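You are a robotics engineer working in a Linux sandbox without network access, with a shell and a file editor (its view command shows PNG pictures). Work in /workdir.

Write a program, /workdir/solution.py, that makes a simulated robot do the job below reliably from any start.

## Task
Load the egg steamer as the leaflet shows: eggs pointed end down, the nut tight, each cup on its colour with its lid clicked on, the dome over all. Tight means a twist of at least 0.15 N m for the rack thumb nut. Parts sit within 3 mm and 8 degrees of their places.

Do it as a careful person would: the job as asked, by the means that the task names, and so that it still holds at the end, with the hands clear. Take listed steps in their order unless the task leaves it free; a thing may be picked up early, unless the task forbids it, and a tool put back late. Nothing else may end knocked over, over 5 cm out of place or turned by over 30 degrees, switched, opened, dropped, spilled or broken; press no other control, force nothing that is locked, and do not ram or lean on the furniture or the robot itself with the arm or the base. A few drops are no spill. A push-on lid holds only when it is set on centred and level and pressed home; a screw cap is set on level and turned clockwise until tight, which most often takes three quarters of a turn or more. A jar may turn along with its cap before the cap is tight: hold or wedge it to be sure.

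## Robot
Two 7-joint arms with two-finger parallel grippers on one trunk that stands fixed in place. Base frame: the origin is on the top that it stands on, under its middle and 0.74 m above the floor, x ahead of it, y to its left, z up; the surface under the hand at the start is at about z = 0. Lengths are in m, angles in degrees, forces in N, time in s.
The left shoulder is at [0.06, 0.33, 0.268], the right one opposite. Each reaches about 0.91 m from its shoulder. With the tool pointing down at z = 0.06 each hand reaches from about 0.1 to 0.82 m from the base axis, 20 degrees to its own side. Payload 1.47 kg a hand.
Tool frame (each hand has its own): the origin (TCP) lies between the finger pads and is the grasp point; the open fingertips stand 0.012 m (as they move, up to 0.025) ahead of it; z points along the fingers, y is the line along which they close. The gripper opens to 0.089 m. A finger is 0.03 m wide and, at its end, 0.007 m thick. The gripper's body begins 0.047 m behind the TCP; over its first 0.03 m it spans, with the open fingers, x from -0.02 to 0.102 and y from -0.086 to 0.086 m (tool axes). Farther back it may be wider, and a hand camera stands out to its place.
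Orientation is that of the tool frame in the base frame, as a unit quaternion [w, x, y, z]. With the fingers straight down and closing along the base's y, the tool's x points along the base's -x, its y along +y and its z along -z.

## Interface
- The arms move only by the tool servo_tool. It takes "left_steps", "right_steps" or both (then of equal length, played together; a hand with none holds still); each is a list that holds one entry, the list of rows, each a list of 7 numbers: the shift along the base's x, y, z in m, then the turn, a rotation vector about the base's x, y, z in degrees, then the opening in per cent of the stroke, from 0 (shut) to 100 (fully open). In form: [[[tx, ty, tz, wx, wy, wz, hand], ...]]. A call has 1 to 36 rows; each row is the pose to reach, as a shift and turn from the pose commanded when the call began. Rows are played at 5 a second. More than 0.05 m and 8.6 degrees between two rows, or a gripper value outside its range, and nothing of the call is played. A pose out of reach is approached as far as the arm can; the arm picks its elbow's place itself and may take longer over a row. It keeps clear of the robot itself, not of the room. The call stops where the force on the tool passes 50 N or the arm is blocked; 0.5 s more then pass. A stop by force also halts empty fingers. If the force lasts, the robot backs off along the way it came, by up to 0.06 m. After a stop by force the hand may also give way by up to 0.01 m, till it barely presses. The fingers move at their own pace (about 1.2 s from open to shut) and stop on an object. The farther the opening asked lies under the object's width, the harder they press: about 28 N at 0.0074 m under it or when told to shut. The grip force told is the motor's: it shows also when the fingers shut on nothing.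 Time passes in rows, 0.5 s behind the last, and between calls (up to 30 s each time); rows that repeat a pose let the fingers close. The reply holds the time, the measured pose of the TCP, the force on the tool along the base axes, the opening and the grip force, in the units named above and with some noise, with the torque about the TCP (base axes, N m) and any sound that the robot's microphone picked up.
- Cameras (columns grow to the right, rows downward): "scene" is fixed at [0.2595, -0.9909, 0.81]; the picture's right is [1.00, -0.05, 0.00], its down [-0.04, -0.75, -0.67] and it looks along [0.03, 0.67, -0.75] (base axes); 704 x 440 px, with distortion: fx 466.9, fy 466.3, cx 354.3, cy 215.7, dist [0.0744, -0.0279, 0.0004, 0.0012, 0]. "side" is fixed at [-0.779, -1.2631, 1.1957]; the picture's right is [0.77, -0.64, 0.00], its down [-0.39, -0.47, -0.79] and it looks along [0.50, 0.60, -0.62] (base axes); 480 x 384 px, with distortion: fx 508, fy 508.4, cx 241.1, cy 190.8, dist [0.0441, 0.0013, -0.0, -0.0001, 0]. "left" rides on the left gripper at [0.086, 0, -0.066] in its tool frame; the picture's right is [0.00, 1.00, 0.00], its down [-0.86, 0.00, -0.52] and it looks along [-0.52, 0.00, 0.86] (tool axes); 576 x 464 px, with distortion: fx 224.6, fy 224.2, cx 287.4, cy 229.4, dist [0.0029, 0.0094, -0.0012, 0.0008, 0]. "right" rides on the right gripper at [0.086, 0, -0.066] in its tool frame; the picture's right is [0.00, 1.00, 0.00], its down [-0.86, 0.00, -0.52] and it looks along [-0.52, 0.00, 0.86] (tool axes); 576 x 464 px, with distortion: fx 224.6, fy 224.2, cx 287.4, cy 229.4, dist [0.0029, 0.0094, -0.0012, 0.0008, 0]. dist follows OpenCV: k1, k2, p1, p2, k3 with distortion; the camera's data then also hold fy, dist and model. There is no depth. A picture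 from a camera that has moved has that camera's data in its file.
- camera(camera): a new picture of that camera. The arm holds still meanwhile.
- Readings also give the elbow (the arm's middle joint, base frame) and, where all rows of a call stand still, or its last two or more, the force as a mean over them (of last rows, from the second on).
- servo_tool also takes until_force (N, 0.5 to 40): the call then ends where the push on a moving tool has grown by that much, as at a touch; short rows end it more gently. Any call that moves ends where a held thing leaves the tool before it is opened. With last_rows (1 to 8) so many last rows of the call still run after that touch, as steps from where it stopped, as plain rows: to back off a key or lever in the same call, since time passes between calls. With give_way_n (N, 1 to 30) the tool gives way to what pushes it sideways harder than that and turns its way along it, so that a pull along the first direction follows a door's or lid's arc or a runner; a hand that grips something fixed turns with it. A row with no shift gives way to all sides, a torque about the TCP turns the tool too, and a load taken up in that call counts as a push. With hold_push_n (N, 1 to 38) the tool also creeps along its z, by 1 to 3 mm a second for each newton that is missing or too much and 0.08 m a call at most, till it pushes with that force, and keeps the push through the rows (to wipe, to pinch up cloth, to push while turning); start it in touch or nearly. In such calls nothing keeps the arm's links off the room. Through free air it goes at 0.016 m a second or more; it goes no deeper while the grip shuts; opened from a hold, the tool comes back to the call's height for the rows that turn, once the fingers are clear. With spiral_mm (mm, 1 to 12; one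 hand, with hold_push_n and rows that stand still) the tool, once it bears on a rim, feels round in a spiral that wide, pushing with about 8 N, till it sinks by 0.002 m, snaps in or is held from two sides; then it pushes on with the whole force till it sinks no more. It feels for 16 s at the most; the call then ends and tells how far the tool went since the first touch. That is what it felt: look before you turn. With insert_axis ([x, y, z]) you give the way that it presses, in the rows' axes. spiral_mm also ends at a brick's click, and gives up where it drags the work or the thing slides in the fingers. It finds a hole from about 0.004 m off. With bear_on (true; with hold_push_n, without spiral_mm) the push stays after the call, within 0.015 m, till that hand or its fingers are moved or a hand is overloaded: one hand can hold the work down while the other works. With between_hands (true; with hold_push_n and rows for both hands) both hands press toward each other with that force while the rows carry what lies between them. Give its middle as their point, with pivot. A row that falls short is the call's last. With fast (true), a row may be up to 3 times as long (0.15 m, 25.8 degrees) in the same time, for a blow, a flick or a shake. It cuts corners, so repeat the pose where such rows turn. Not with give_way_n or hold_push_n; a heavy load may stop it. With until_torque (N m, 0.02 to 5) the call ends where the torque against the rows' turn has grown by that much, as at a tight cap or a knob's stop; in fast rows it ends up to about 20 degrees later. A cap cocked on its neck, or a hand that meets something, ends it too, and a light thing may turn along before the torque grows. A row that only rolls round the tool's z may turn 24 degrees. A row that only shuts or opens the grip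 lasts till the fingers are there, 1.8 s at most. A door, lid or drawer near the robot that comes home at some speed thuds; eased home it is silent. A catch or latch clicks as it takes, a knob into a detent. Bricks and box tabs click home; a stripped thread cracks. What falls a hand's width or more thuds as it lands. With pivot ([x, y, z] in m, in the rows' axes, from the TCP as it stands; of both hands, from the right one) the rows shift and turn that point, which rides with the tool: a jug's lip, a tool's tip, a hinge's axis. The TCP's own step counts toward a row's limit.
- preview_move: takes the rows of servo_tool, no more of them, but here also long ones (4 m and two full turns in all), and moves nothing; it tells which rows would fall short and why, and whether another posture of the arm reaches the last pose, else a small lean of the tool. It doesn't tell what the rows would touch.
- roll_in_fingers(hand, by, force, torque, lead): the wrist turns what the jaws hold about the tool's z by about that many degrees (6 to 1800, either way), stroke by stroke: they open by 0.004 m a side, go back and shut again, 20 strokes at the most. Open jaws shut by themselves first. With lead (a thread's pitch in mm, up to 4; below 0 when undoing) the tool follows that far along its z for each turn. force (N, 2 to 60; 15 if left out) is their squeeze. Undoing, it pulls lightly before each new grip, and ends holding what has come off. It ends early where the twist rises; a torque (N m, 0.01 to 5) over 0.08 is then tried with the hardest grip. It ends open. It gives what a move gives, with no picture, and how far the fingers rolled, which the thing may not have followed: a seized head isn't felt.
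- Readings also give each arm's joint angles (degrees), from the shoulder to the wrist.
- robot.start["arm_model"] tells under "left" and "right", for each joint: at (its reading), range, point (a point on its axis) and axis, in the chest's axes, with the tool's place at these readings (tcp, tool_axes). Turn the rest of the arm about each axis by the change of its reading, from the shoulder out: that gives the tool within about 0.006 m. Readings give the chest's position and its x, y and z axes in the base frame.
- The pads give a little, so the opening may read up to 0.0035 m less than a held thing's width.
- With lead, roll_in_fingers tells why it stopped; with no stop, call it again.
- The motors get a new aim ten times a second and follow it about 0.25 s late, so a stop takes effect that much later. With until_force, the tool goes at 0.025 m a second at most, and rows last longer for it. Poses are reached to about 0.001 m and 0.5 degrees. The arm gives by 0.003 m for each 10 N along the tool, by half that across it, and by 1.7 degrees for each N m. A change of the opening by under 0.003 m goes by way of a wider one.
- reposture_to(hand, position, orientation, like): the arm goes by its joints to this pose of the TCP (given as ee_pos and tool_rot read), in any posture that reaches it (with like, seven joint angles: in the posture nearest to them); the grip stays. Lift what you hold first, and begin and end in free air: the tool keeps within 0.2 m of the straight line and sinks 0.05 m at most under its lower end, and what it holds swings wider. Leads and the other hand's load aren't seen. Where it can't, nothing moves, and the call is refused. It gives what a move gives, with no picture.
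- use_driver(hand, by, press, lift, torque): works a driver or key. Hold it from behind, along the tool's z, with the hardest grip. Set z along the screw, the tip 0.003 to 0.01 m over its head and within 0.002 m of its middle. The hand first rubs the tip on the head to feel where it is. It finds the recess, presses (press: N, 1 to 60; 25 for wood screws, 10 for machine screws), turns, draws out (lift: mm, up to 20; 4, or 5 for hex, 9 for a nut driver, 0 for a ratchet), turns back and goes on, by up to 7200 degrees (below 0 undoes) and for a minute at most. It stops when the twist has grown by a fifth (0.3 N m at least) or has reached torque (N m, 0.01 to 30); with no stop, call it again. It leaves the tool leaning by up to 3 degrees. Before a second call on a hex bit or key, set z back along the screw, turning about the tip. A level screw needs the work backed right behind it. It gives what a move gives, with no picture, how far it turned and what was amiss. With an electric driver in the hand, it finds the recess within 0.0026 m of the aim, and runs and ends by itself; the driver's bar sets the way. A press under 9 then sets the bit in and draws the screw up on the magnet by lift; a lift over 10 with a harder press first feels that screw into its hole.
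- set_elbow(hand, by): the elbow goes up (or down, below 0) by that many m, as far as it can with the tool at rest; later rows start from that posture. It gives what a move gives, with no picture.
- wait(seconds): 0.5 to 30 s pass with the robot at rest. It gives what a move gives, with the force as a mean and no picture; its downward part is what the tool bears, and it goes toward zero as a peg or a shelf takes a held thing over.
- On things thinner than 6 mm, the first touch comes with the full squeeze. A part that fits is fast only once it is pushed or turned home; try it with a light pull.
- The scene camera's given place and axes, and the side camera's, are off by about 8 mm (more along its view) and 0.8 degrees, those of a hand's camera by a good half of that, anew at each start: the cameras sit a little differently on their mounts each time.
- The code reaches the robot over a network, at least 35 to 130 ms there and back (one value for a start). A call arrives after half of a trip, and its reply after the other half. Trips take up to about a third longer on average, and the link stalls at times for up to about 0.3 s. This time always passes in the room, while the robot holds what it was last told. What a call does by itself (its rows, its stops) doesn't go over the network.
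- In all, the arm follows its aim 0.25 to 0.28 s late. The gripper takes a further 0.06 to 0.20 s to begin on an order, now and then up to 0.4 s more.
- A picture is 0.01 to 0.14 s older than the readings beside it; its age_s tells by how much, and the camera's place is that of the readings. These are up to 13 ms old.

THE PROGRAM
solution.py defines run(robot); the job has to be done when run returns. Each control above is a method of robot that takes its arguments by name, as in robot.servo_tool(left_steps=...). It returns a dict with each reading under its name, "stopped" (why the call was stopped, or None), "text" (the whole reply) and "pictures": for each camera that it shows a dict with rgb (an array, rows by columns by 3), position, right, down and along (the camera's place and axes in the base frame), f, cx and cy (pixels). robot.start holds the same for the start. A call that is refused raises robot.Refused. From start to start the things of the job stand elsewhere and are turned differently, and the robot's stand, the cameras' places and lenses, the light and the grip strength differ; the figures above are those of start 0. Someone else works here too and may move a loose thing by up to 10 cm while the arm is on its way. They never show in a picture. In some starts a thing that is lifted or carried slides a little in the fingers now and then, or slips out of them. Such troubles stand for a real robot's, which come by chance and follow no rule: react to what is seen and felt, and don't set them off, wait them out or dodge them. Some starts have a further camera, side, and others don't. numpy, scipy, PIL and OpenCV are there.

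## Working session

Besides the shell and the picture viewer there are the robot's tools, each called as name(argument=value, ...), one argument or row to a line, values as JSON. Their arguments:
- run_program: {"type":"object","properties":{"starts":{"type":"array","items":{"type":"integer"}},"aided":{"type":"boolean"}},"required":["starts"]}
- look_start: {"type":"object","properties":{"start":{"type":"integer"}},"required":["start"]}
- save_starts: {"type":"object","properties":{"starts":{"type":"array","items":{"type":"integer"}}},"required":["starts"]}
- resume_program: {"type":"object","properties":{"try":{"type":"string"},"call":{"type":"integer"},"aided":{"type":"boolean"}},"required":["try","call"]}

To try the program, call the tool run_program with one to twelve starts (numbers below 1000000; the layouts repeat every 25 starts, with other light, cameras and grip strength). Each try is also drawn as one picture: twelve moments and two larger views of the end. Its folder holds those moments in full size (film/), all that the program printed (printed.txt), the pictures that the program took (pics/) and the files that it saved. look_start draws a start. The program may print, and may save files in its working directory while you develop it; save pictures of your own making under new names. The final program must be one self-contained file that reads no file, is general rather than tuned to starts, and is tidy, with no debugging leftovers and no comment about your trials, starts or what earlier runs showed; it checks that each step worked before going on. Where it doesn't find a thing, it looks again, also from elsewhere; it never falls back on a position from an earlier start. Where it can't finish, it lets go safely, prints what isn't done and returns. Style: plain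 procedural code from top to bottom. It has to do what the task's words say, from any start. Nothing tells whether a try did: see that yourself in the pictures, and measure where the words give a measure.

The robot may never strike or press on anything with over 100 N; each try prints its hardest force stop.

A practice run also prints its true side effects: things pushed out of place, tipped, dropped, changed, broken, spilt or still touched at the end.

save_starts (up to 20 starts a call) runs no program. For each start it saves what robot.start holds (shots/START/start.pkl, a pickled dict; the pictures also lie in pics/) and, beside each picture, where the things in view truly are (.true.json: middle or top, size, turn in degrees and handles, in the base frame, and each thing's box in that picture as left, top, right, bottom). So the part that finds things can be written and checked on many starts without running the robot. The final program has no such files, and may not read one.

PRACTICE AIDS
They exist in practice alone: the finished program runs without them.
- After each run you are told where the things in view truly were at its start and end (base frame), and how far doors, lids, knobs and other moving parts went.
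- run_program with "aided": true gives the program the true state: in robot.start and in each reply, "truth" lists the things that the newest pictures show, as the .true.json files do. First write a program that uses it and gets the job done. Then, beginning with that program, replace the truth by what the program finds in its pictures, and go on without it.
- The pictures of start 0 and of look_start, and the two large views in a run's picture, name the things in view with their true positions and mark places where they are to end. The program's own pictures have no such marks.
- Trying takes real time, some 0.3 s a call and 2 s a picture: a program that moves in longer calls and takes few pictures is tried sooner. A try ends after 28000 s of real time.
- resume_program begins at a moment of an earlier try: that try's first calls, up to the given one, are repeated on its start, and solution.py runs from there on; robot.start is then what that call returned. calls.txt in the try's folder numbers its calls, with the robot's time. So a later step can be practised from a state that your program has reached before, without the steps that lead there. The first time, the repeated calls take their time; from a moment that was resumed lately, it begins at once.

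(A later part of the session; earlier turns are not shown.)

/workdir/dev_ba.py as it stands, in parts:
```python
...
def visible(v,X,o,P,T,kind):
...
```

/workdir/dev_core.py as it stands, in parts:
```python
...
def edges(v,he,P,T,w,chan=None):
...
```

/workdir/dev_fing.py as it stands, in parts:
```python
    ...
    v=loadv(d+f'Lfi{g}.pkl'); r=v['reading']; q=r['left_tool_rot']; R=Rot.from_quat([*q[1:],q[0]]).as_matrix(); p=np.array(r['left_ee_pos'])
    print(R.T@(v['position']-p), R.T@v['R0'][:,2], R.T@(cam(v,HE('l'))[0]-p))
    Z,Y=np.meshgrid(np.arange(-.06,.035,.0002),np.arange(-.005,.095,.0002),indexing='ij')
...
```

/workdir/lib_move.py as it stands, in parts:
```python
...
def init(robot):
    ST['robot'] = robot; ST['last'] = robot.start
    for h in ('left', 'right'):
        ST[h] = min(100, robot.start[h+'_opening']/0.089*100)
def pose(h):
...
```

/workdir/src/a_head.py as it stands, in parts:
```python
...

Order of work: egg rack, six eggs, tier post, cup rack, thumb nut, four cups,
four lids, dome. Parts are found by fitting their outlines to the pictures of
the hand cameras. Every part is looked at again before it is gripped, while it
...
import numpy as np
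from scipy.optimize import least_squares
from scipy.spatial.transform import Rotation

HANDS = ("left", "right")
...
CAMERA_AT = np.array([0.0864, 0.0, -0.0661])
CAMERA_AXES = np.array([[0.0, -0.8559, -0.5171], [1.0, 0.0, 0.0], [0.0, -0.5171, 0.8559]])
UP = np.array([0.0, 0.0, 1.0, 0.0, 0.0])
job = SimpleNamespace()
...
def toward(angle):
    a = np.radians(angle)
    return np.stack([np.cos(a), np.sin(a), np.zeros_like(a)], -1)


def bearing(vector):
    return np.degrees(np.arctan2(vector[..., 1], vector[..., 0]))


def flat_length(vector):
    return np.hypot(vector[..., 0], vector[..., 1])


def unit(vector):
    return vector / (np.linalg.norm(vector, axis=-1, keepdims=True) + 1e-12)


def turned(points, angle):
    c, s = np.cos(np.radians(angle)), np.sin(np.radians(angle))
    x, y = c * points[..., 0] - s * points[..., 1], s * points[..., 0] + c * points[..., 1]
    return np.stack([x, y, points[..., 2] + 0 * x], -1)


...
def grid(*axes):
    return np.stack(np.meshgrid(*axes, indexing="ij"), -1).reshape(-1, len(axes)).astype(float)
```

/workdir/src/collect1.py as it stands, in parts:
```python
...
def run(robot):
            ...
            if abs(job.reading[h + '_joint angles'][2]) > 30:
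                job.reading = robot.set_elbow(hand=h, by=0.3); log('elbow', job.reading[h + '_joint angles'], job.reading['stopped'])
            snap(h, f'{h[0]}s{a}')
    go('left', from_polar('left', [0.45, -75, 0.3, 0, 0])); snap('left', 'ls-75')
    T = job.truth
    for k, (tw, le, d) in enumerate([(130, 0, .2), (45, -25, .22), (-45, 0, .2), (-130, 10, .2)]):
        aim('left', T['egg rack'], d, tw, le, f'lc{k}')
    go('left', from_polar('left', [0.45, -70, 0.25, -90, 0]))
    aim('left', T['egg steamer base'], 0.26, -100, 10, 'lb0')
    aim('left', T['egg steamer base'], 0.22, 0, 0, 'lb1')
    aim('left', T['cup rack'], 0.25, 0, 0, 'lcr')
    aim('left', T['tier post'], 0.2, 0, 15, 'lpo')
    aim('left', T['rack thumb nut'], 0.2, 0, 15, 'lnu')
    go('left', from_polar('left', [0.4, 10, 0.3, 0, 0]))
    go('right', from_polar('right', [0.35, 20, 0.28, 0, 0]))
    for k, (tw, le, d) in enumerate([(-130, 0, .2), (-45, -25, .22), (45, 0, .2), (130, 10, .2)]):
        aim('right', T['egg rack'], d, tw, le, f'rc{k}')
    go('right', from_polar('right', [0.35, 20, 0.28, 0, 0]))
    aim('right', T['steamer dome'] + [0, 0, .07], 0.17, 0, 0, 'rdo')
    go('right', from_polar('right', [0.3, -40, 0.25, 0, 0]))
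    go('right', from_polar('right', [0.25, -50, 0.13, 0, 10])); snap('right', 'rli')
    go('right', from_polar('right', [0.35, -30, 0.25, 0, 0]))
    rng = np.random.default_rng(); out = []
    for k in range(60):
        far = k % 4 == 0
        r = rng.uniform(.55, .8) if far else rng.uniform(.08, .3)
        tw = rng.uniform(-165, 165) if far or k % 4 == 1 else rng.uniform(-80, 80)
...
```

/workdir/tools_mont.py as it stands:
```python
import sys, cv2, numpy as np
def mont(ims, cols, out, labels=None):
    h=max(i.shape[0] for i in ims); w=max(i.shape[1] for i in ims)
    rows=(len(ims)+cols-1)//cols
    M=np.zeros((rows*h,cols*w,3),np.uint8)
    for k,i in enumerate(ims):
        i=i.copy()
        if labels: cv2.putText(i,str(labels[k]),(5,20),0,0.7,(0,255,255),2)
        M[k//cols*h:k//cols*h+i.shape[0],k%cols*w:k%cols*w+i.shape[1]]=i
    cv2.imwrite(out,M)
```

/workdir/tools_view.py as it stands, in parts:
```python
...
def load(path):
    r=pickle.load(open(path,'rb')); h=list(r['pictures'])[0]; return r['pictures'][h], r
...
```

View /workdir/tmp/m.png

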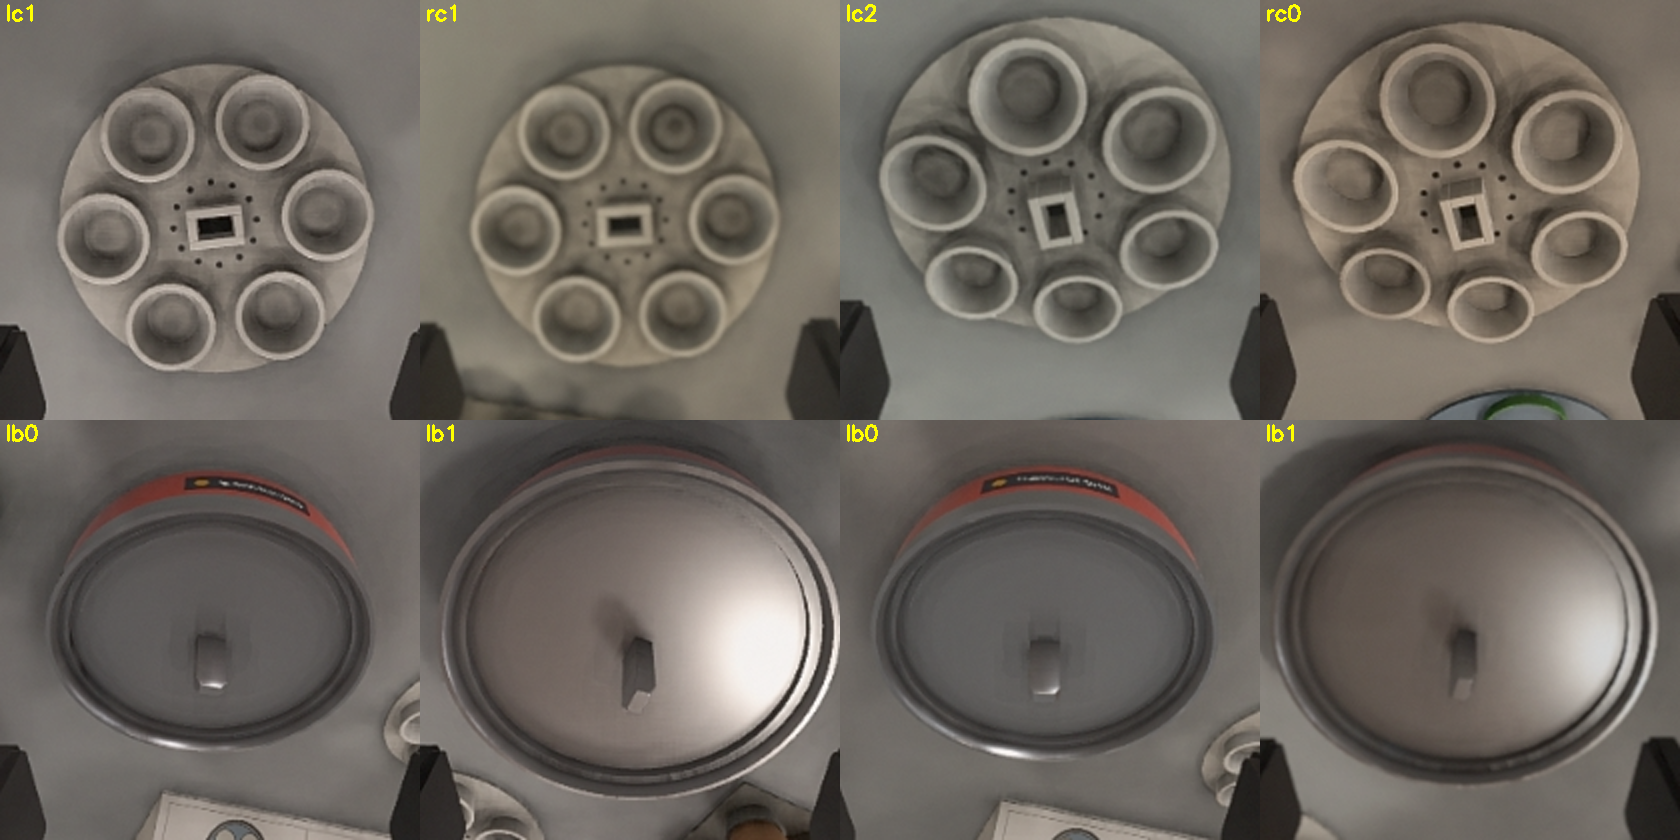

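```bash
cd /workdir; python3 - <<'E'
s=open('src/a_head.py').read()
s=s.replace("from scipy.optimize import least_squares\n","")
open('src/a_head.py','w').write(s)
E
cat > src/b_parts.py <<'E'

# ------------------------------------------------------------------- parts

def lathe(*profile, at=(0, 0, 0)):
    """Points on a round body, from (radius, height) pairs."""
    ring = toward(np.arange(0, 360, 6.0))
    return np.concatenate([ring * radius + at + z * UP[:3] for radius, z in profile])


def block(half_x, half_y, *heights):
    return grid([-half_x, half_x], [-half_y, half_y], heights)


def shape(edges, solids, period=0, masks_itself=False):
    """Edges are convex bodies, each with the colour step from outside its outline to inside.

    Solids are upright cylinders (x, y, radius, height) that hold the part. Period is the turn
    after which it looks the same; 0 stands for a round part.
    """
    return SimpleNamespace(edges=edges, solids=np.array(solids, float), period=period, masks_itself=masks_itself)


LIGHT, DARK, ANY = (1, 0, 0), (-1, 0, 0), (0, 0, 0)
RED, NOT_RED, YELLOW, BLUE = (0, 1, 0), (0, -1, 0), (0, 0, 1), (0, -0.4, -0.9)
TINT = {"orange": (0, 0.7, 0.7), "green": (0, -0.7, 0.7)}
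EGG_SEATS = 0.0531 * toward(np.arange(0, 360, 60.0))
CUP_SEATS = 0.049 * toward(np.arange(45, 360, 90.0))
CUP_COLOURS = ("green", "orange", "green", "orange")
EGG_PROFILE = [(0.0212 * np.sin(a) * (1 + 0.15 * np.cos(a)), 0.0323 + 0.029 * np.cos(a))
               for a in np.linspace(0, np.pi, 25)]

SHAPES = {
    "base": shape(
        [(lathe((0.09, 0.010), (0.09, 0.0395)), RED), (lathe((0.09, 0.0395)), NOT_RED),
         (lathe((0.09, 0.054)), ANY)],
        [(0, 0, 0.09, 0.054), (0, 0, 0.009, 0.078)], masks_itself=True),
    "egg rack": shape(
        [(lathe((radius, 0.0194), at=seat), step)
         for seat in EGG_SEATS for radius, step in ((0.0217, LIGHT), (0.0187, DARK))],
        [(0, 0, 0.078, 0.0042), (0, 0, 0.016, 0.02)] + [(x, y, 0.0217, 0.0194) for x, y, _ in EGG_SEATS],
        period=60),
    "egg": shape(
        [(lathe(*EGG_PROFILE), TINT["orange"])],
        [(0, 0, 0.0215, 0.046), (0, 0, 0.02, 0.052), (0, 0, 0.017, 0.057), (0, 0, 0.012, 0.0613)]),
    "post": shape(
        [(block(0.0128, 0.0095, 0, 0.048), DARK)],
        [(0, 0, 0.016, 0.048), (0, 0, 0.009, 0.068), (0, 0, 0.005, 0.082)], period=180),
    "cup rack": shape(
        [(lathe((0.0276, 0.0043), (0.0276, 0.011), at=seat), TINT[colour])
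         for seat, colour in zip(CUP_SEATS, CUP_COLOURS)] + [(lathe((0.077, 0), (0.077, 0.0043)), BLUE)],
        [(0, 0, 0.077, 0.0043), (0, 0, 0.016, 0.02)] + [(x, y, 0.0276, 0.011) for x, y, _ in CUP_SEATS],
        period=180, masks_itself=True),
    "nut": shape([(lathe((0.0128, 0), (0.0128, 0.018)), YELLOW)], [(0, 0, 0.0128, 0.018)]),
    "lid": shape([(lathe((0.0265, 0.0103)), LIGHT)], [(0, 0, 0.0265, 0.0103)]),
    "dome": shape(
        [(lathe((0.084, 0), (0.084, 0.0088)), RED),
         (lathe((0.0176, 0.124), (0.0158, 0.149)), DARK)],
        [(0, 0, 0.084, 0.112), (0, 0, 0.065, 0.124), (0, 0, 0.018, 0.149)]),
    **{colour + " cup": shape([(lathe((0.02, 0), (0.023, 0.004), (0.023, 0.03)), step)], [(0, 0, 0.023, 0.03)])
       for colour, step in TINT.items()},
}


def new_thing(kind, at, yaw=0.0):
    return SimpleNamespace(kind=kind, at=np.array(at, float), axes=turned(np.eye(3), yaw).T, placed=False)


def yaw_of(thing):
    return float(bearing(thing.axes[:, 0]))


def solids_of(things):
    """Upright cylinders (x, y, radius, bottom, top) that hold these things."""
    rows = [np.empty((0, 5))]
    for thing in things:
        solids = SHAPES[thing.kind].solids
        centres = thing.at + (solids[:, :3] * [1, 1, 0]) @ thing.axes.T
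        rows.append(np.column_stack([centres[:, :2], solids[:, 2], centres[:, 2], centres[:, 2] + solids[:, 3]]))
    return np.concatenate(rows)


def fingertip(opening):
    """How far the fingertips stand ahead of the TCP."""
    return np.sqrt(0.055**2 - (opening / 2 - 0.009)**2) - 0.030


def finger_sections(opening):
    """Cross-sections (z, half width, inner y, outer y) of one finger, from its tip back."""
    sections = np.array([(0, 13, 0, 7), (-16, 15, 0, 7), (-18, 15, 0, 12), (-40, 15, 0, 13),
                         (-48, 17, 0, 22), (-62, 19, 0, 44), (-85, 19, 0, 44)]) / 1000
    return sections + [fingertip(opening), 0, opening / 2, opening / 2]

E
cat > src/c_vision.py <<'E'

# ------------------------------------------------------------------ vision

def make_view(hand, picture, opening):
    """A picture as brightness, redness and yellowness, with the pose it was taken from."""
    u, _, vt = np.linalg.svd(np.array([picture["right"], picture["down"], picture["along"]]).T)
    view = SimpleNamespace(hand=hand, lens=picture, frame=u @ vt, position=np.array(picture["position"]))
    view.tool = view.frame @ CAMERA_AXES.T
    view.tcp = view.position - view.tool @ CAMERA_AT
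    mix = np.array([[1 / 3, 1, 0.5], [1 / 3, -1, 0.5], [1 / 3, 0, -1]])
    colour = (picture["rgb"] * job.balance[hand]) @ mix
    view.colour = cv2.GaussianBlur(colour.astype(np.float32), (0, 0), 0.6)
    aim_view(view)
    view.free = np.zeros(colour.shape[:2], np.uint8)
    view.free[4:385, 4:-4] = 1
    sections = finger_sections(opening)
    for side in (-1, 1):
        corners = np.stack([grid([-x, x], [side * inner, side * outer], [z]) for z, x, inner, outer in sections])
        spots = pixels(view, view.tcp + corners @ view.tool.T).astype(np.int32)
        for k in range(len(sections) - 1):
            cv2.fillConvexPoly(view.free, cv2.convexHull(spots[k:k + 2].reshape(-1, 2)), 0)
    view.free = cv2.erode(view.free, np.ones((7, 7), np.uint8))
    return view


def aim_view(view):
    """Place the camera as its measured mount says."""
    mount = job.mount[view.hand]
    view.eye = view.position + view.frame @ mount[:3]
    view.axes = view.frame @ Rotation.from_rotvec(mount[3:]).as_matrix()


def pixels(view, points):
    local = (points - view.eye) @ view.axes
    x, y = np.moveaxis(np.clip(local[..., :2] / np.maximum(local[..., 2:], 1e-3), -3, 3), -1, 0)
    k1, k2, p1, p2, k3 = view.lens["dist"]
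    r2 = x * x + y * y
    swell = 1 + r2 * (k1 + r2 * (k2 + r2 * k3))
    u = x * swell + 2 * p1 * x * y + p2 * (r2 + 2 * x * x)
    v = y * swell + 2 * p2 * x * y + p1 * (r2 + 2 * y * y)
    return np.stack([view.lens["cx"] + view.lens["f"] * u, view.lens["cy"] + view.lens["fy"] * v], -1)


def sample(image, spots, method=cv2.INTER_LINEAR):
    flat = spots.reshape(-1, 2).astype(np.float32)
    padded = np.resize(flat, (len(flat) // 512 + 1, 512, 2)) if len(flat) else np.zeros((1, 1, 2), np.float32)
    values = cv2.remap(image, padded, None, method).reshape(-1, *image.shape[2:])
    return values[:len(flat)].reshape(spots.shape[:-1] + image.shape[2:])


def hidden(points, eye, solids):
    """Which points lie behind or in one of these cylinders, as seen from the eye."""
    ray = (eye - points)[:, None]
    to_axis = solids[:, :2] - points[:, None, :2]
    rise = np.where(np.abs(ray[..., 2]) < 1e-6, 1e-6, ray[..., 2])
    ends = np.sort([(solids[:, k] - points[:, 2:]) / rise for k in (3, 4)], axis=0)
    first, last = np.maximum(ends[0], 0), np.minimum(ends[1], 1)
    nearest = (to_axis * ray[..., :2]).sum(-1) / ((ray[..., :2]**2).sum(-1) + 1e-12)
    miss = to_axis - ray[..., :2] * np.clip(nearest, first, last)[..., None]
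    return ((first < last) & (flat_length(miss) < solids[:, 2])).any(1)


def outline(view, thing, others=(), spacing=2.5):
    """The thing's outline as the camera should see it: points, picture normals and colour steps."""
    form, rows = SHAPES[thing.kind], []
    for body, step in form.edges:
        points = thing.at + body @ thing.axes.T
        spots = pixels(view, points)
        order = cv2.convexHull(spots.astype(np.float32), returnPoints=False)[:, 0]
        order = np.r_[order, order[0]]
        sides = np.diff(spots[order], axis=0)
        along = np.r_[0, np.cumsum(flat_length(sides) + 1e-9)]
        count = int(np.clip(along[-1] / spacing, 12, 120))
        marks = (np.arange(count) + 0.5) * along[-1] / count
        side = np.searchsorted(along, marks) - 1
        share = ((marks - along[side]) / np.diff(along)[side])[:, None]
        rows.append(np.column_stack([points[order[side]] * (1 - share) + points[order[side + 1]] * share,
                                     unit(sides[side, ::-1] * [-1, 1]), np.tile(step, (count, 1))]))
    rows = np.concatenate(rows)
    screens = solids_of(others) + [0, 0, 0.001, 0, -0.001]
    if form.masks_itself:
        screens = np.concatenate([screens, solids_of([thing]) - [0, 0, 0.002, 0, 0.001]])
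    seen = sample(view.free, pixels(view, rows[:, :3]), cv2.INTER_NEAREST) > 0
    seen &= ~hidden(rows[:, :3], view.eye, screens)
    return SimpleNamespace(points=rows[seen, :3], normals=rows[seen, 3:5], steps=rows[seen, 5:],
                           count=int(seen.sum()), share=seen.mean())


def step_size(change, steps):
    """How much of a colour change runs the expected way."""
    return np.where(steps.any(-1), (change * steps).sum(-1), np.abs(change[..., 0]))


def edge_gaps(view, line, reach):
    """For each outline point: how many pixels inward the picture's edge lies, and if there is one."""
    offsets = np.arange(-reach - 1.5, reach + 1.51, 0.5)
    tangents = line.normals[:, ::-1] * [1, -1]
    spots = pixels(view, line.points)[:, None] + line.normals[:, None] * offsets[:, None]
    strips = [sample(view.colour, spots + k * tangents[:, None], cv2.INTER_CUBIC) for k in (-1, 0, 1)]
    profile = sum(strips) / 3
    rise = step_size(profile[:, 2:] - profile[:, :-2], line.steps[:, None])
    across = np.abs(step_size(strips[2] - strips[0], line.steps[:, None]))[:, 2:-2] / 2
    before, peak, after = rise[:, :-2], rise[:, 1:-1], rise[:, 2:]
    offsets = offsets[2:-2]
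    merit = np.where((peak >= before) & (peak > after) & (peak > 2) & (across < 0.6 * peak),
                     peak * np.exp(-0.5 * (offsets / reach)**2), 0)
    best = np.arange(len(merit)), merit.argmax(1)
    shift = 0.25 * (before[best] - after[best]) / np.minimum(before[best] - 2 * peak[best] + after[best], -1e-6)
    return offsets[best[1]] + np.clip(shift, -0.25, 0.25), merit[best] > 0


def edge_rates(view, line, centre):
    """Pixels that each outline point moves inward for a shift and a turn about the centre."""
    moved = pixels(view, line.points[:, None] + 1e-5 * np.eye(3)) - pixels(view, line.points)[:, None]
    rates = (moved * line.normals[:, None]).sum(-1) / 1e-5
    return np.column_stack([rates, np.cross(line.points - centre, rates)])


def solve(rates, gaps, drift, reach):
    """Robust least squares for a step of unknowns that have a spread of 1 and have drifted so far."""
    step = np.zeros(len(drift))
    for scale in np.geomspace(reach, max(0.4, reach / 5), 5):
        weights = 1 / (1 + ((gaps - rates @ step) / scale)**2)**2 / (4 * scale**2)
        normal = rates.T @ (rates * weights[:, None]) + np.eye(len(drift))
        step = np.linalg.solve(normal, rates.T @ (gaps * weights) - drift)
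    return step


def displace(thing, twist, centre):
    turn = Rotation.from_rotvec(twist[3:]).as_matrix()
    thing.at = centre + turn @ (thing.at - centre) + twist[:3]
    thing.axes = turn @ thing.axes


def slack(x=0.0, y=0.0, z=0.0, roll=0.0, pitch=0.0, yaw=0.0, heading=0.0):
    """How far a fit may move a thing, along and about axes turned to this heading."""
    return np.kron(np.eye(2), turned(np.eye(3), heading).T) * [x, y, z, *np.radians([roll, pitch, yaw])]


def fit(things, views, freedom, others=(), centre=None, reaches=(4, 2.5, 1.5, 1.5)):
    """Move the things as one body until their outlines lie on the pictures' edges.

    Returns moved copies, the share of the visible outline that matches and the share that is visible.
    """
    things = [SimpleNamespace(**vars(thing)) for thing in things]
    centre = things[0].at if centre is None else centre
    drift = np.zeros(6)
    for reach in reaches:
        rates, gaps, count, share = [np.empty((0, 6))], [np.empty(0)], 0, 0.0
        for view in views:
            for thing in things:
                line = outline(view, thing, [t for t in things if t is not thing] + list(others))
                gap, found = edge_gaps(view, line, reach)
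                rates.append(edge_rates(view, line, centre)[found] @ freedom)
                gaps.append(gap[found])
                count, share = count + line.count, max(share, line.share)
        rates, gaps = np.concatenate(rates), np.concatenate(gaps)
        step = solve(rates, gaps, drift, reach)
        drift += step
        for thing in things:
            displace(thing, freedom @ step, centre)
    return things, (np.abs(gaps - rates @ step) < 0.8).sum() / (count + 6), share


def calibrate(hand, landmark, views):
    """Measure how the hand's camera sits on its mount from several pictures of one thing."""
    spread = np.r_[0.005, 0.005, 0.008, np.radians([0.5, 0.5, 0.5])]
    freedom = slack(x=0.02, y=0.02, yaw=10)
    for reach in (5, 4, 3, 2, 1.5, 1.5):
        rates, gaps = [], []
        for view in views:
            line = outline(view, landmark, [t for t in job.things if t is not landmark])
            gap, found = edge_gaps(view, line, reach)
            by_camera = -edge_rates(view, line, view.eye) @ np.kron(np.eye(2), view.frame) * spread
            rates.append(np.column_stack([by_camera, edge_rates(view, line, landmark.at) @ freedom])[found])
            gaps.append(gap[found])
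        step = solve(np.concatenate(rates), np.concatenate(gaps), np.r_[job.mount[hand] / spread, np.zeros(6)], reach)
        job.mount[hand] = job.mount[hand] + step[:6] * spread
        displace(landmark, freedom @ step[6:], landmark.at)
        for view in views:
            aim_view(view)

E
cat > dev_v.py <<'E'
import pickle, glob, os, time
for f in ('a_head','b_parts','c_vision'): exec(open(f'/workdir/src/{f}.py').read())
if os.path.exists('/workdir/src/d_find.py'): exec(open('/workdir/src/d_find.py').read())
from tools_mont import mont
np.set_printoptions(precision=4,suppress=True,linewidth=170)
NAMES={'egg steamer base':'base','egg rack':'egg rack','tier post':'post','cup rack':'cup rack','rack thumb nut':'nut','steamer dome':'dome'}
def kind_of(n):
    if n in NAMES: return NAMES[n]
    if 'lid' in n: return 'lid'
    if 'cup' in n: return ('green' if 'green' in n else 'orange')+' cup'
    if n.startswith('egg') and 'tray' not in n and 'carton' not in n: return 'egg'
def raw(d,n): return pickle.load(open(f'/workdir/runs/{d}/{n}.pkl','rb'))
def V(d,n):
    r=raw(d,n); h=list(r['pictures'])[0]; v=make_view(h,r['pictures'][h],r['reading'][h+'_opening']); v.name=n; v.truth=r.get('truth'); v.reading=r['reading']; return v
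def truth_things(tr):
    out=[]
    for t in tr:
        k=kind_of(t['name'])
        if k:
            z=t['foot_top_z'][0]-(0.0033 if k=='egg' else 0)
            th=new_thing(k,[*t['centre'][:2],0 if abs(z)<.003 else z],t['yaw']); th.name=t['name']; out.append(th)
    return out
def setup(d,bal=None):
    job.mount={h:np.zeros(6) for h in HANDS}; job.things=[]; job.balance={}
    for h,n in (bal or (('left','ls-60'),('right','rs-10'))):
        m=np.median(raw(d,n)['pictures'][h]['rgb'][:260].reshape(-1,3),0); job.balance[h]=120/m
def draw(v,things,zoom=3,others=(),reach=1.5,gamma=.8,box=None):
    L=[outline(v,t,[o for o in list(things)+list(others) if o is not t]) for t in things]
    uv=np.concatenate([pixels(v,t.at+b@t.axes.T) for t in things for b,_ in SHAPES[t.kind].edges])
    lo=np.clip(uv.min(0)-8,0,[560,450]).astype(int); hi=np.clip(uv.max(0)+8,lo+8,[576,464]).astype(int)
    if box: zoom=min(box/(hi-lo))
    im=(255*(v.lens['rgb'][lo[1]:hi[1],lo[0]:hi[0],::-1]/255.)**gamma).astype(np.uint8)
    im=cv2.resize(im,None,fx=zoom,fy=zoom,interpolation=cv2.INTER_CUBIC)
    for l in L:
        g,f=edge_gaps(v,l,reach)
        for q,ok in zip(pixels(v,l.points),f&(np.abs(g)<.8)): cv2.circle(im,tuple(np.round(((q-lo+.5)*zoom-.5)*16).astype(int)),16,(255,255,0) if ok else (255,0,255),-1,cv2.LINE_AA,4)
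    return im
E
python3 - <<'E'
from dev_v import *
print([t['name'] for t in raw('013_start2','rs-45')['truth']])
M={}
for s in (2,3,4,5,6,7,8,9,10,11,15):
    d=f'013_start{s}'; setup(d); out=[]
    for h in HANDS:
        vs=[V(d,f'{h[0]}c{k}') for k in range(4)]
        t=[t for t in truth_things(vs[0].truth) if t.kind=='egg rack'][0]; t0=t.at.copy(); y0=yaw_of(t)
        # start from the mean of single-view fits
        t1=time.time(); calibrate(h,t,vs); dt=time.time()-t1
        q=[fit([t],[v],slack(.01,.01,yaw=5)) for v in vs]
        print(s,h,(job.mount[h]*[1e3,1e3,1e3,57.3,57.3,57.3]).round(2),((t.at-t0)*1e3).round(2)[:2],round(yaw_of(t)-y0,2),[round(a[1],2) for a in q],max(np.abs(a[0][0].at-t.at).max() for a in q).round(5),round(dt,2))
    M[s]=dict(job.mount)
pickle.dump(M,open('tmp/mounts.pkl','wb'))
E
```

```text
['egg steamer base', 'egg rack', 'brown egg', 'brown egg', 'brown egg', 'brown egg', 'brown egg', 'brown egg', 'tier post', 'cup rack', 'green egg bite cup', 'orange egg bite cup', 'green egg bite cup', 'orange egg bite cup', 'steamer dome', 'rack thumb nut']
2 left [ 3.87 -2.47  2.83  0.1  -0.57 -0.2 ] [-0.01  1.27] -0.05 [np.float64(0.99), np.float64(0.97), np.float64(0.98), np.float64(0.94)] 9e-05 0.46
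2 right [ 2.91  4.41 -1.96  0.15 -0.04  0.65] [0.28 0.71] -0.45 [np.float64(0.99), np.float64(0.97), np.float64(0.99), np.float64(0.96)] 0.00044 0.44
3 left [-1.68  2.43 -1.17 -0.13 -0.09  0.16] [-0.77  0.35] -0.4 [np.float64(0.99), np.float64(0.98), np.float64(0.99), np.float64(0.96)] 0.00013 0.4
3 right [-1.72  0.41 -1.88  0.22  0.48 -0.1 ] [-0.63  0.16] 0.13 [np.float64(0.98), np.float64(0.97), np.float64(0.98), np.float64(0.97)] 0.00024 0.46
4 left [-0.47  2.66  2.27 -0.2   0.38  0.28] [0.01 0.45] -0.24 [np.float64(0.98), np.float64(0.98), np.float64(0.99), np.float64(0.97)] 0.0001 0.37
4 right [ 0.91 -1.62 -2.52 -0.2   0.23 -0.13] [-0.07 -0.06] -0.37 [np.float64(0.99), np.float64(0.98), np.float64(0.98), np.float64(0.95)] 0.00016 0.37
5 left [ 0.34  1.17  4.29 -0.24  0.01 -0.12] [-0.45  1.18] 0.51 [np.float64(0.11), np.float64(0.15), np.float64(0.14), np.float64(0.1)] 0.00163 0.36
5 right [-1.88  3.47 -6.71  0.25  0.11  0.2 ] [-0.31  0.35] -0.51 [np.float64(0.97), np.float64(0.96), np.float64(0.96), np.float64(0.91)] 0.00012 0.38
6 left [ 0.6  -0.69 -9.59 -0.11  0.26 -0.11] [0.76 0.1 ] -0.47 [np.float64(0.99), np.float64(0.98), np.float64(0.98), np.float64(0.95)] 0.00012 0.41
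6 right [-2.89  1.67 -2.45  0.    0.45 -0.18] [-0.01  0.12] 0.07 [np.float64(0.99), np.float64(0.96), np.float64(0.97), np.float64(0.92)] 0.00022 0.44
7 left [ 2.98  1.88  3.42 -0.25 -0.18  0.11] [ 0.09 -0.8 ] -0.2 [np.float64(0.96), np.float64(0.94), np.float64(0.95), np.float64(0.91)] 0.00013 0.46
7 right [ 2.    5.07 -4.28  0.1   0.13  0.23] [-0.29 -0.45] -0.2 [np.float64(0.99), np.float64(0.97), np.float64(0.99), np.float64(0.96)] 7e-05 0.45
8 left [-3.09  1.77 -4.3  -0.01 -0.11 -0.02] [0.99 0.29] -0.14 [np.float64(0.98), np.float64(0.97), np.float64(0.98), np.float64(0.95)] 7e-05 0.42
8 right [ 2.98 -2.53 -9.48 -0.12 -0.18  0.63] [0.08 0.29] -0.06 [np.float64(0.92), np.float64(0.92), np.float64(0.92), np.float64(0.88)] 0.00023 0.41
9 left [ 4.42  2.38  6.56  0.29 -0.66  0.04] [-0.27 -0.91] -0.05 [np.float64(0.99), np.float64(0.98), np.float64(0.99), np.float64(0.96)] 6e-05 0.42
9 right [-1.39  2.67  6.77  0.35 -0.06  0.17] [-0.41 -0.38] 0.45 [np.float64(0.99), np.float64(0.97), np.float64(0.99), np.float64(0.96)] 0.00023 0.43
10 left [-2.13 -2.36 -0.03  0.28  0.18 -0.28] [0.82 0.18] 0.09 [np.float64(0.99), np.float64(0.97), np.float64(0.99), np.float64(0.97)] 5e-05 0.5
10 right [ 3.59  0.61 -3.71  0.69  0.06 -0.13] [0.15 0.3 ] 0.29 [np.float64(0.99), np.float64(0.95), np.float64(0.98), np.float64(0.94)] 0.0003 0.36
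11 left [ 3.09 -2.84  7.29 -0.18  0.   -0.31] [0.51 0.24] 0.03 [np.float64(0.99), np.float64(0.97), np.float64(0.98), np.float64(0.93)] 0.00038 0.37
11 right [-1.38 -0.77  1.6   0.06  0.13  0.09] [ 0.14 -0.35] -0.21 [np.float64(0.98), np.float64(0.97), np.float64(0.98), np.float64(0.92)] 0.00032 0.37
15 left [ 1.96 -2.88 -7.91 -0.04  0.33  0.22] [-0.68  0.4 ] -0.57 [np.float64(0.96), np.float64(0.94), np.float64(0.98), np.float64(0.93)] 0.00016 0.35
15 right [ 3.25  3.82  0.51  0.63  0.29 -0.24] [-0.48 -0.17] -0.39 [np.float64(0.94), np.float64(0.94), np.float64(0.91), np.float64(0.89)] 0.00022 0.4
```

```bash
cd /workdir; python3 - <<'E'
s=open('src/c_vision.py').read()
i=s.index('def calibrate')
s=s[:i]+'''def match_score(view, thing, shifts, others=()):
    """How well the outline, moved by each of these shifts, runs along the right colour steps."""
    line = outline(view, thing, others, spacing=5)
    spots = pixels(view, line.points + shifts[:, None])
    change = sample(view.colour, spots + 1.3 * line.normals) - sample(view.colour, spots - 1.3 * line.normals)
    return np.tanh(step_size(change, line.steps) / 10).sum(1) / (line.count + 4)


def search(thing, view, radius, yaws=(0,), others=()):
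    """A copy of the thing, moved over a level grid and turned to where it best matches the picture."""
    pitch = 1.3 * np.linalg.norm(thing.at - view.eye) / view.lens["f"]
    line = np.arange(-(radius // pitch), radius // pitch + 1) * pitch
    shifts, best = grid(line, line, [0]), (-np.inf, None)
    for yaw in yaws:
        guess = SimpleNamespace(**vars(thing))
        displace(guess, np.r_[np.zeros(5), np.radians(yaw)], thing.at)
        scores = match_score(view, guess, shifts, others)
        guess.at = guess.at + shifts[scores.argmax()]
        if scores.max() > best[0]:
            best = scores.max(), guess
    return best[1]


def calibrate(hand, landmark, views):
    """Measure how the hand's camera sits on its mount from several pictures of one thing."""
    others, sightings = [t for t in job.things if t is not landmark], []
    for view in views:
        guess = search(landmark, view, 0.02, (-4, 0, 4), others)
        (guess,), match, share = fit([guess], [view], slack(0.01, 0.01, 0.01, 1, 1, 3), others)
        if match > 0.6 and share > 0.5:
            line = outline(view, guess, others)
            gap, found = edge_gaps(view, line, 1.5)
            spots = pixels(view, line.points) + line.normals * gap[:, None]
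            sightings.append((view, (line.points[found] - guess.at) @ guess.axes, line.normals[found], spots[found]))
    spread, freedom = np.r_[0.004, 0.004, 0.008, np.radians([0.5, 0.5, 0.5])], slack(0.02, 0.02, yaw=10)
    for reach in (20, 5, 1.5) if sightings else ():
        rates, gaps = [], []
        for view, body, normals, spots in sightings:
            line = SimpleNamespace(points=landmark.at + body @ landmark.axes.T, normals=normals)
            by_camera = -edge_rates(view, line, view.eye) @ np.kron(np.eye(2), view.frame) * spread
            rates.append(np.column_stack([by_camera, edge_rates(view, line, landmark.at) @ freedom]))
            gaps.append(((spots - pixels(view, line.points)) * normals).sum(1))
        step = solve(np.concatenate(rates), np.concatenate(gaps), np.r_[job.mount[hand] / spread, np.zeros(6)], reach)
        job.mount[hand] = job.mount[hand] + step[:6] * spread
        displace(landmark, freedom @ step[6:], landmark.at)
        for view in views:
            aim_view(view)
    return len(sightings)

'''
open('src/c_vision.py','w').write(s)
E
cat > /tmp/t1.py <<'E'
from dev_v import *
import sys
def setdims(R,ro,ri,z):
    seats=R*toward(np.arange(0,360,60.))
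    SHAPES['egg rack'].edges=[(lathe((r,z),at=c),st) for c in seats for r,st in ((ro,LIGHT),(ri,DARK))]
SS=(2,3,4,5,6,7,8,9,10,11,15)
data={}
for s in SS:
    d=f'013_start{s}'; setup(d)
    data[s]={h:[V(d,f'{h[0]}c{k}') for k in range(4)] for h in HANDS}
def trial(*dims):
    setdims(*dims); D=[];E=[];G=[];M={}
    for s in SS:
        p=[]
        for h in HANDS:
            vs=data[s][h]; job.mount[h]=np.zeros(6)
            for v in vs: aim_view(v)
            t=[t for t in truth_things(vs[0].truth) if t.kind=='egg rack'][0]; t0=t.at.copy()
            n=calibrate(h,t,vs); p.append(np.r_[(t.at-t0)[:2]*1e3,yaw_of(t)])
            for v in vs:
                l=outline(v,t); g,f=edge_gaps(v,l,1.5); G.append([np.median(g[f&(l.steps[:,0]>0)]),np.median(g[f&(l.steps[:,0]<0)]),np.median(np.abs(g[f]))])
                E.append(fit([t],[v],slack(.01,.01,.01,yaw=5))[0][0].at-t.at)
        D.append(p[0]-p[1]); M[s]=dict(job.mount)
    D=np.array(D); print(dims,'L-R',D.mean(0).round(2),D.std(0).round(2),'gaps',np.mean(G,0).round(3),'view',(np.array(E).std(0)*1e3).round(2)); return M
M=trial(.0531,.0217,.0187,.0194)
pickle.dump(M,open('tmp/mounts.pkl','wb'))
for R in (.0528,.0534): trial(R,.0217,.0187,.0194)
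trial(.0531,.0217,.0187,.0184)
E
python3 - < /tmp/t1.py
```

```text
(0.0531, 0.0217, 0.0187, 0.0194) L-R [ 0.23  0.16 -0.11] [0.4  0.38 0.31] gaps [-0.039  0.225  0.177] view [0.14 0.07 0.15]
(0.0528, 0.0217, 0.0187, 0.0194) L-R [ 0.23  0.16 -0.11] [0.39 0.38 0.27] gaps [0.049 0.315 0.219] view [0.14 0.07 0.15]
(0.0534, 0.0217, 0.0187, 0.0194) L-R [ 0.22  0.16 -0.1 ] [0.4  0.37 0.32] gaps [-0.134  0.141  0.173] view [0.14 0.07 0.16]
(0.0531, 0.0217, 0.0187, 0.0184) L-R [ 0.2   0.16 -0.09] [0.4  0.38 0.33] gaps [-0.038  0.23   0.183] view [0.15 0.07 0.14]
```

```bash
cd /workdir; sed -i 's/(0.0187, DARK)/(0.0185, DARK)/' src/b_parts.py
cat >> dev_v.py <<'E'
MOUNTS=pickle.load(open('/workdir/tmp/mounts.pkl','rb'))
SURVEY=['rs-10','rs25','rs-45','rs-80','ls10','ls-25','ls-60','ls-75']
def world(s):
    d=f'013_start{s}'; setup(d); job.mount=dict(MOUNTS[s])
    T=[]
    for f in sorted(glob.glob(f'/workdir/runs/{d}/[lr]*.pkl'),key=os.path.getmtime):
        for t in truth_things(pickle.load(open(f,'rb'))['truth']):
            if not any(o.kind==t.kind and (np.linalg.norm(o.at-t.at)<.02 or t.kind=='dome') for o in T): T.append(t)
    return d,T
E
sed -i "s/if n.startswith('egg') and 'tray' not in n and 'carton' not in n: return 'egg'/if n=='brown egg': return 'egg'/" dev_v.py
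python3 - <<'E'
from dev_v import *
from collections import defaultdict, Counter
S=defaultdict(list)
ring=lambda r,z,n=8: toward(np.arange(n)*360/n)*r+[0,0,z]
PR={'egg':ring(.008,.05),'green cup':ring(.01,.027),'orange cup':ring(.01,.027),'nut':ring(.005,.016),'lid':ring(.015,.0103),'post':np.array([[0,0,z] for z in (.01,.02,.03,.04)]),
 'dome':ring(.006,.147),'cup rack':CUP_SEATS+[0,0,.0043],'egg rack':turned(EGG_SEATS,30)*1.3+[0,0,.004],'base':ring(.04,.04)}
for s in MOUNTS:
    d,T=world(s); print(s,dict(Counter(t.kind for t in T))['lid'] if any(t.kind=='lid' for t in T) else 0,len(T),end='; ')
    for n in SURVEY:
        v=V(d,n)
        for t in T:
            def add(key,P,own=False):
                P=t.at+P@t.axes.T; uv=pixels(v,P); ok=(sample(v.free,uv,0)>0)&~hidden(P,v.eye,solids_of([o for o in T if o is not t or own])-[0,0,.001,0,0])
                if ok.sum()>=2:
                    c=np.median(sample(v.colour,uv[ok]),0); S[key].append([c[0],c[1]/(c[0]+10),c[2]/(c[0]+10)])
                    return c
            c=add(t.kind,PR[t.kind])
            if t.kind in('lid','egg rack','post'):
                o=add('table',ring({'lid':.042,'egg rack':.095,'post':.04}[t.kind],0,16),True)
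                if c is not None and o is not None: S[t.kind+'/table'].append([c[0]/o[0],0,0])
            if t.kind=='base': add('band',ring(.0905,.025,40),True)
            if t.kind=='dome': add('dring',ring(.083,.005,40))
            if 'e cup' in t.kind or 'n cup' in t.kind: add(t.kind+' wall',ring(.0232,.018,20),True); add(t.kind+' rim',ring(.022,.03,20))
print()
for k,a in S.items():
    a=np.array(a); print(f'{k:18s}',len(a),*[np.percentile(a[:,i],[1,10,50,90,99]).round(2) for i in range(3)])
E
```

```text
2 0 16; 3 0 16; 4 0 16; 5 0 16; 6 0 16; 7 0 16; 8 0 16; 9 0 16; 10 0 16; 11 0 16; 15 0 16; 
base               54 [ 64.56  75.31 107.55 218.44 273.18] [-0.03  0.01  0.04  0.07  0.08] [-0.09 -0.04  0.01  0.06  0.06]
band               83 [ 40.49  47.52  59.02  80.48 107.43] [0.02 0.14 0.53 0.87 0.99] [-0.02  0.04  0.32  0.51  0.59]
egg rack           77 [100.89 113.29 130.94 156.54 181.99] [-0.    0.01  0.02  0.04  0.05] [-0.08  0.    0.04  0.07  0.08]
table              137 [ 89.17 101.78 118.72 146.91 172.88] [-0.03 -0.02 -0.01  0.01  0.02] [-0.13 -0.06 -0.03  0.01  0.02]
egg rack/table     77 [0.98 1.07 1.13 1.21 1.3 ] [0. 0. 0. 0. 0.] [0. 0. 0. 0. 0.]
egg                318 [ 60.63  70.87  89.13 105.18 123.61] [0.38 0.4  0.42 0.45 0.47] [0.41 0.46 0.5  0.52 0.55]
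post               49 [19.43 23.8  29.5  37.16 44.33] [-0.03 -0.01  0.01  0.03  0.05] [-0.13 -0.08 -0.02  0.02  0.06]
post/table         49 [0.18 0.19 0.23 0.28 0.39] [0. 0. 0. 0. 0.] [0. 0. 0. 0. 0.]
green cup          85 [ 91.3  123.89 151.65 168.64 200.96] [0.07 0.11 0.13 0.15 0.16] [0.28 0.35 0.45 0.49 0.5 ]
green cup wall     94 [33.42 38.48 48.32 62.59 83.23] [-0.44 -0.35 -0.27 -0.18 -0.09] [0.17 0.23 0.3  0.34 0.38]
green cup rim      92 [ 53.07  81.73 103.31 131.93 163.56] [-0.17 -0.08 -0.03  0.    0.03] [0.13 0.18 0.27 0.36 0.41]
orange cup wall    80 [ 40.68  47.42  62.34  84.71 110.21] [0.24 0.39 0.48 0.59 0.65] [0.26 0.48 0.58 0.71 0.78]
orange cup         74 [ 84.92 124.76 144.15 185.03 236.86] [0.06 0.15 0.24 0.26 0.29] [0.09 0.32 0.5  0.54 0.55]
orange cup rim     78 [ 73.81  95.85 120.27 147.95 163.13] [0.11 0.18 0.26 0.35 0.39] [0.13 0.25 0.38 0.48 0.56]
dome               36 [26.33 31.32 38.22 50.47 58.48] [-0.02  0.    0.02  0.03  0.04] [-0.06 -0.04 -0.02  0.01  0.04]
dring              44 [ 65.14  71.94  84.78  99.85 108.07] [0.08 0.11 0.16 0.22 0.24] [0.03 0.05 0.08 0.12 0.14]
cup rack           52 [ 90.68  94.81 113.34 128.11 135.37] [-0.18 -0.17 -0.16 -0.13 -0.12] [-0.38 -0.31 -0.27 -0.22 -0.2 ]
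nut                49 [110.75 117.   132.59 151.39 169.94] [0.16 0.18 0.21 0.24 0.26] [0.59 0.65 0.82 0.96 1.  ]
```

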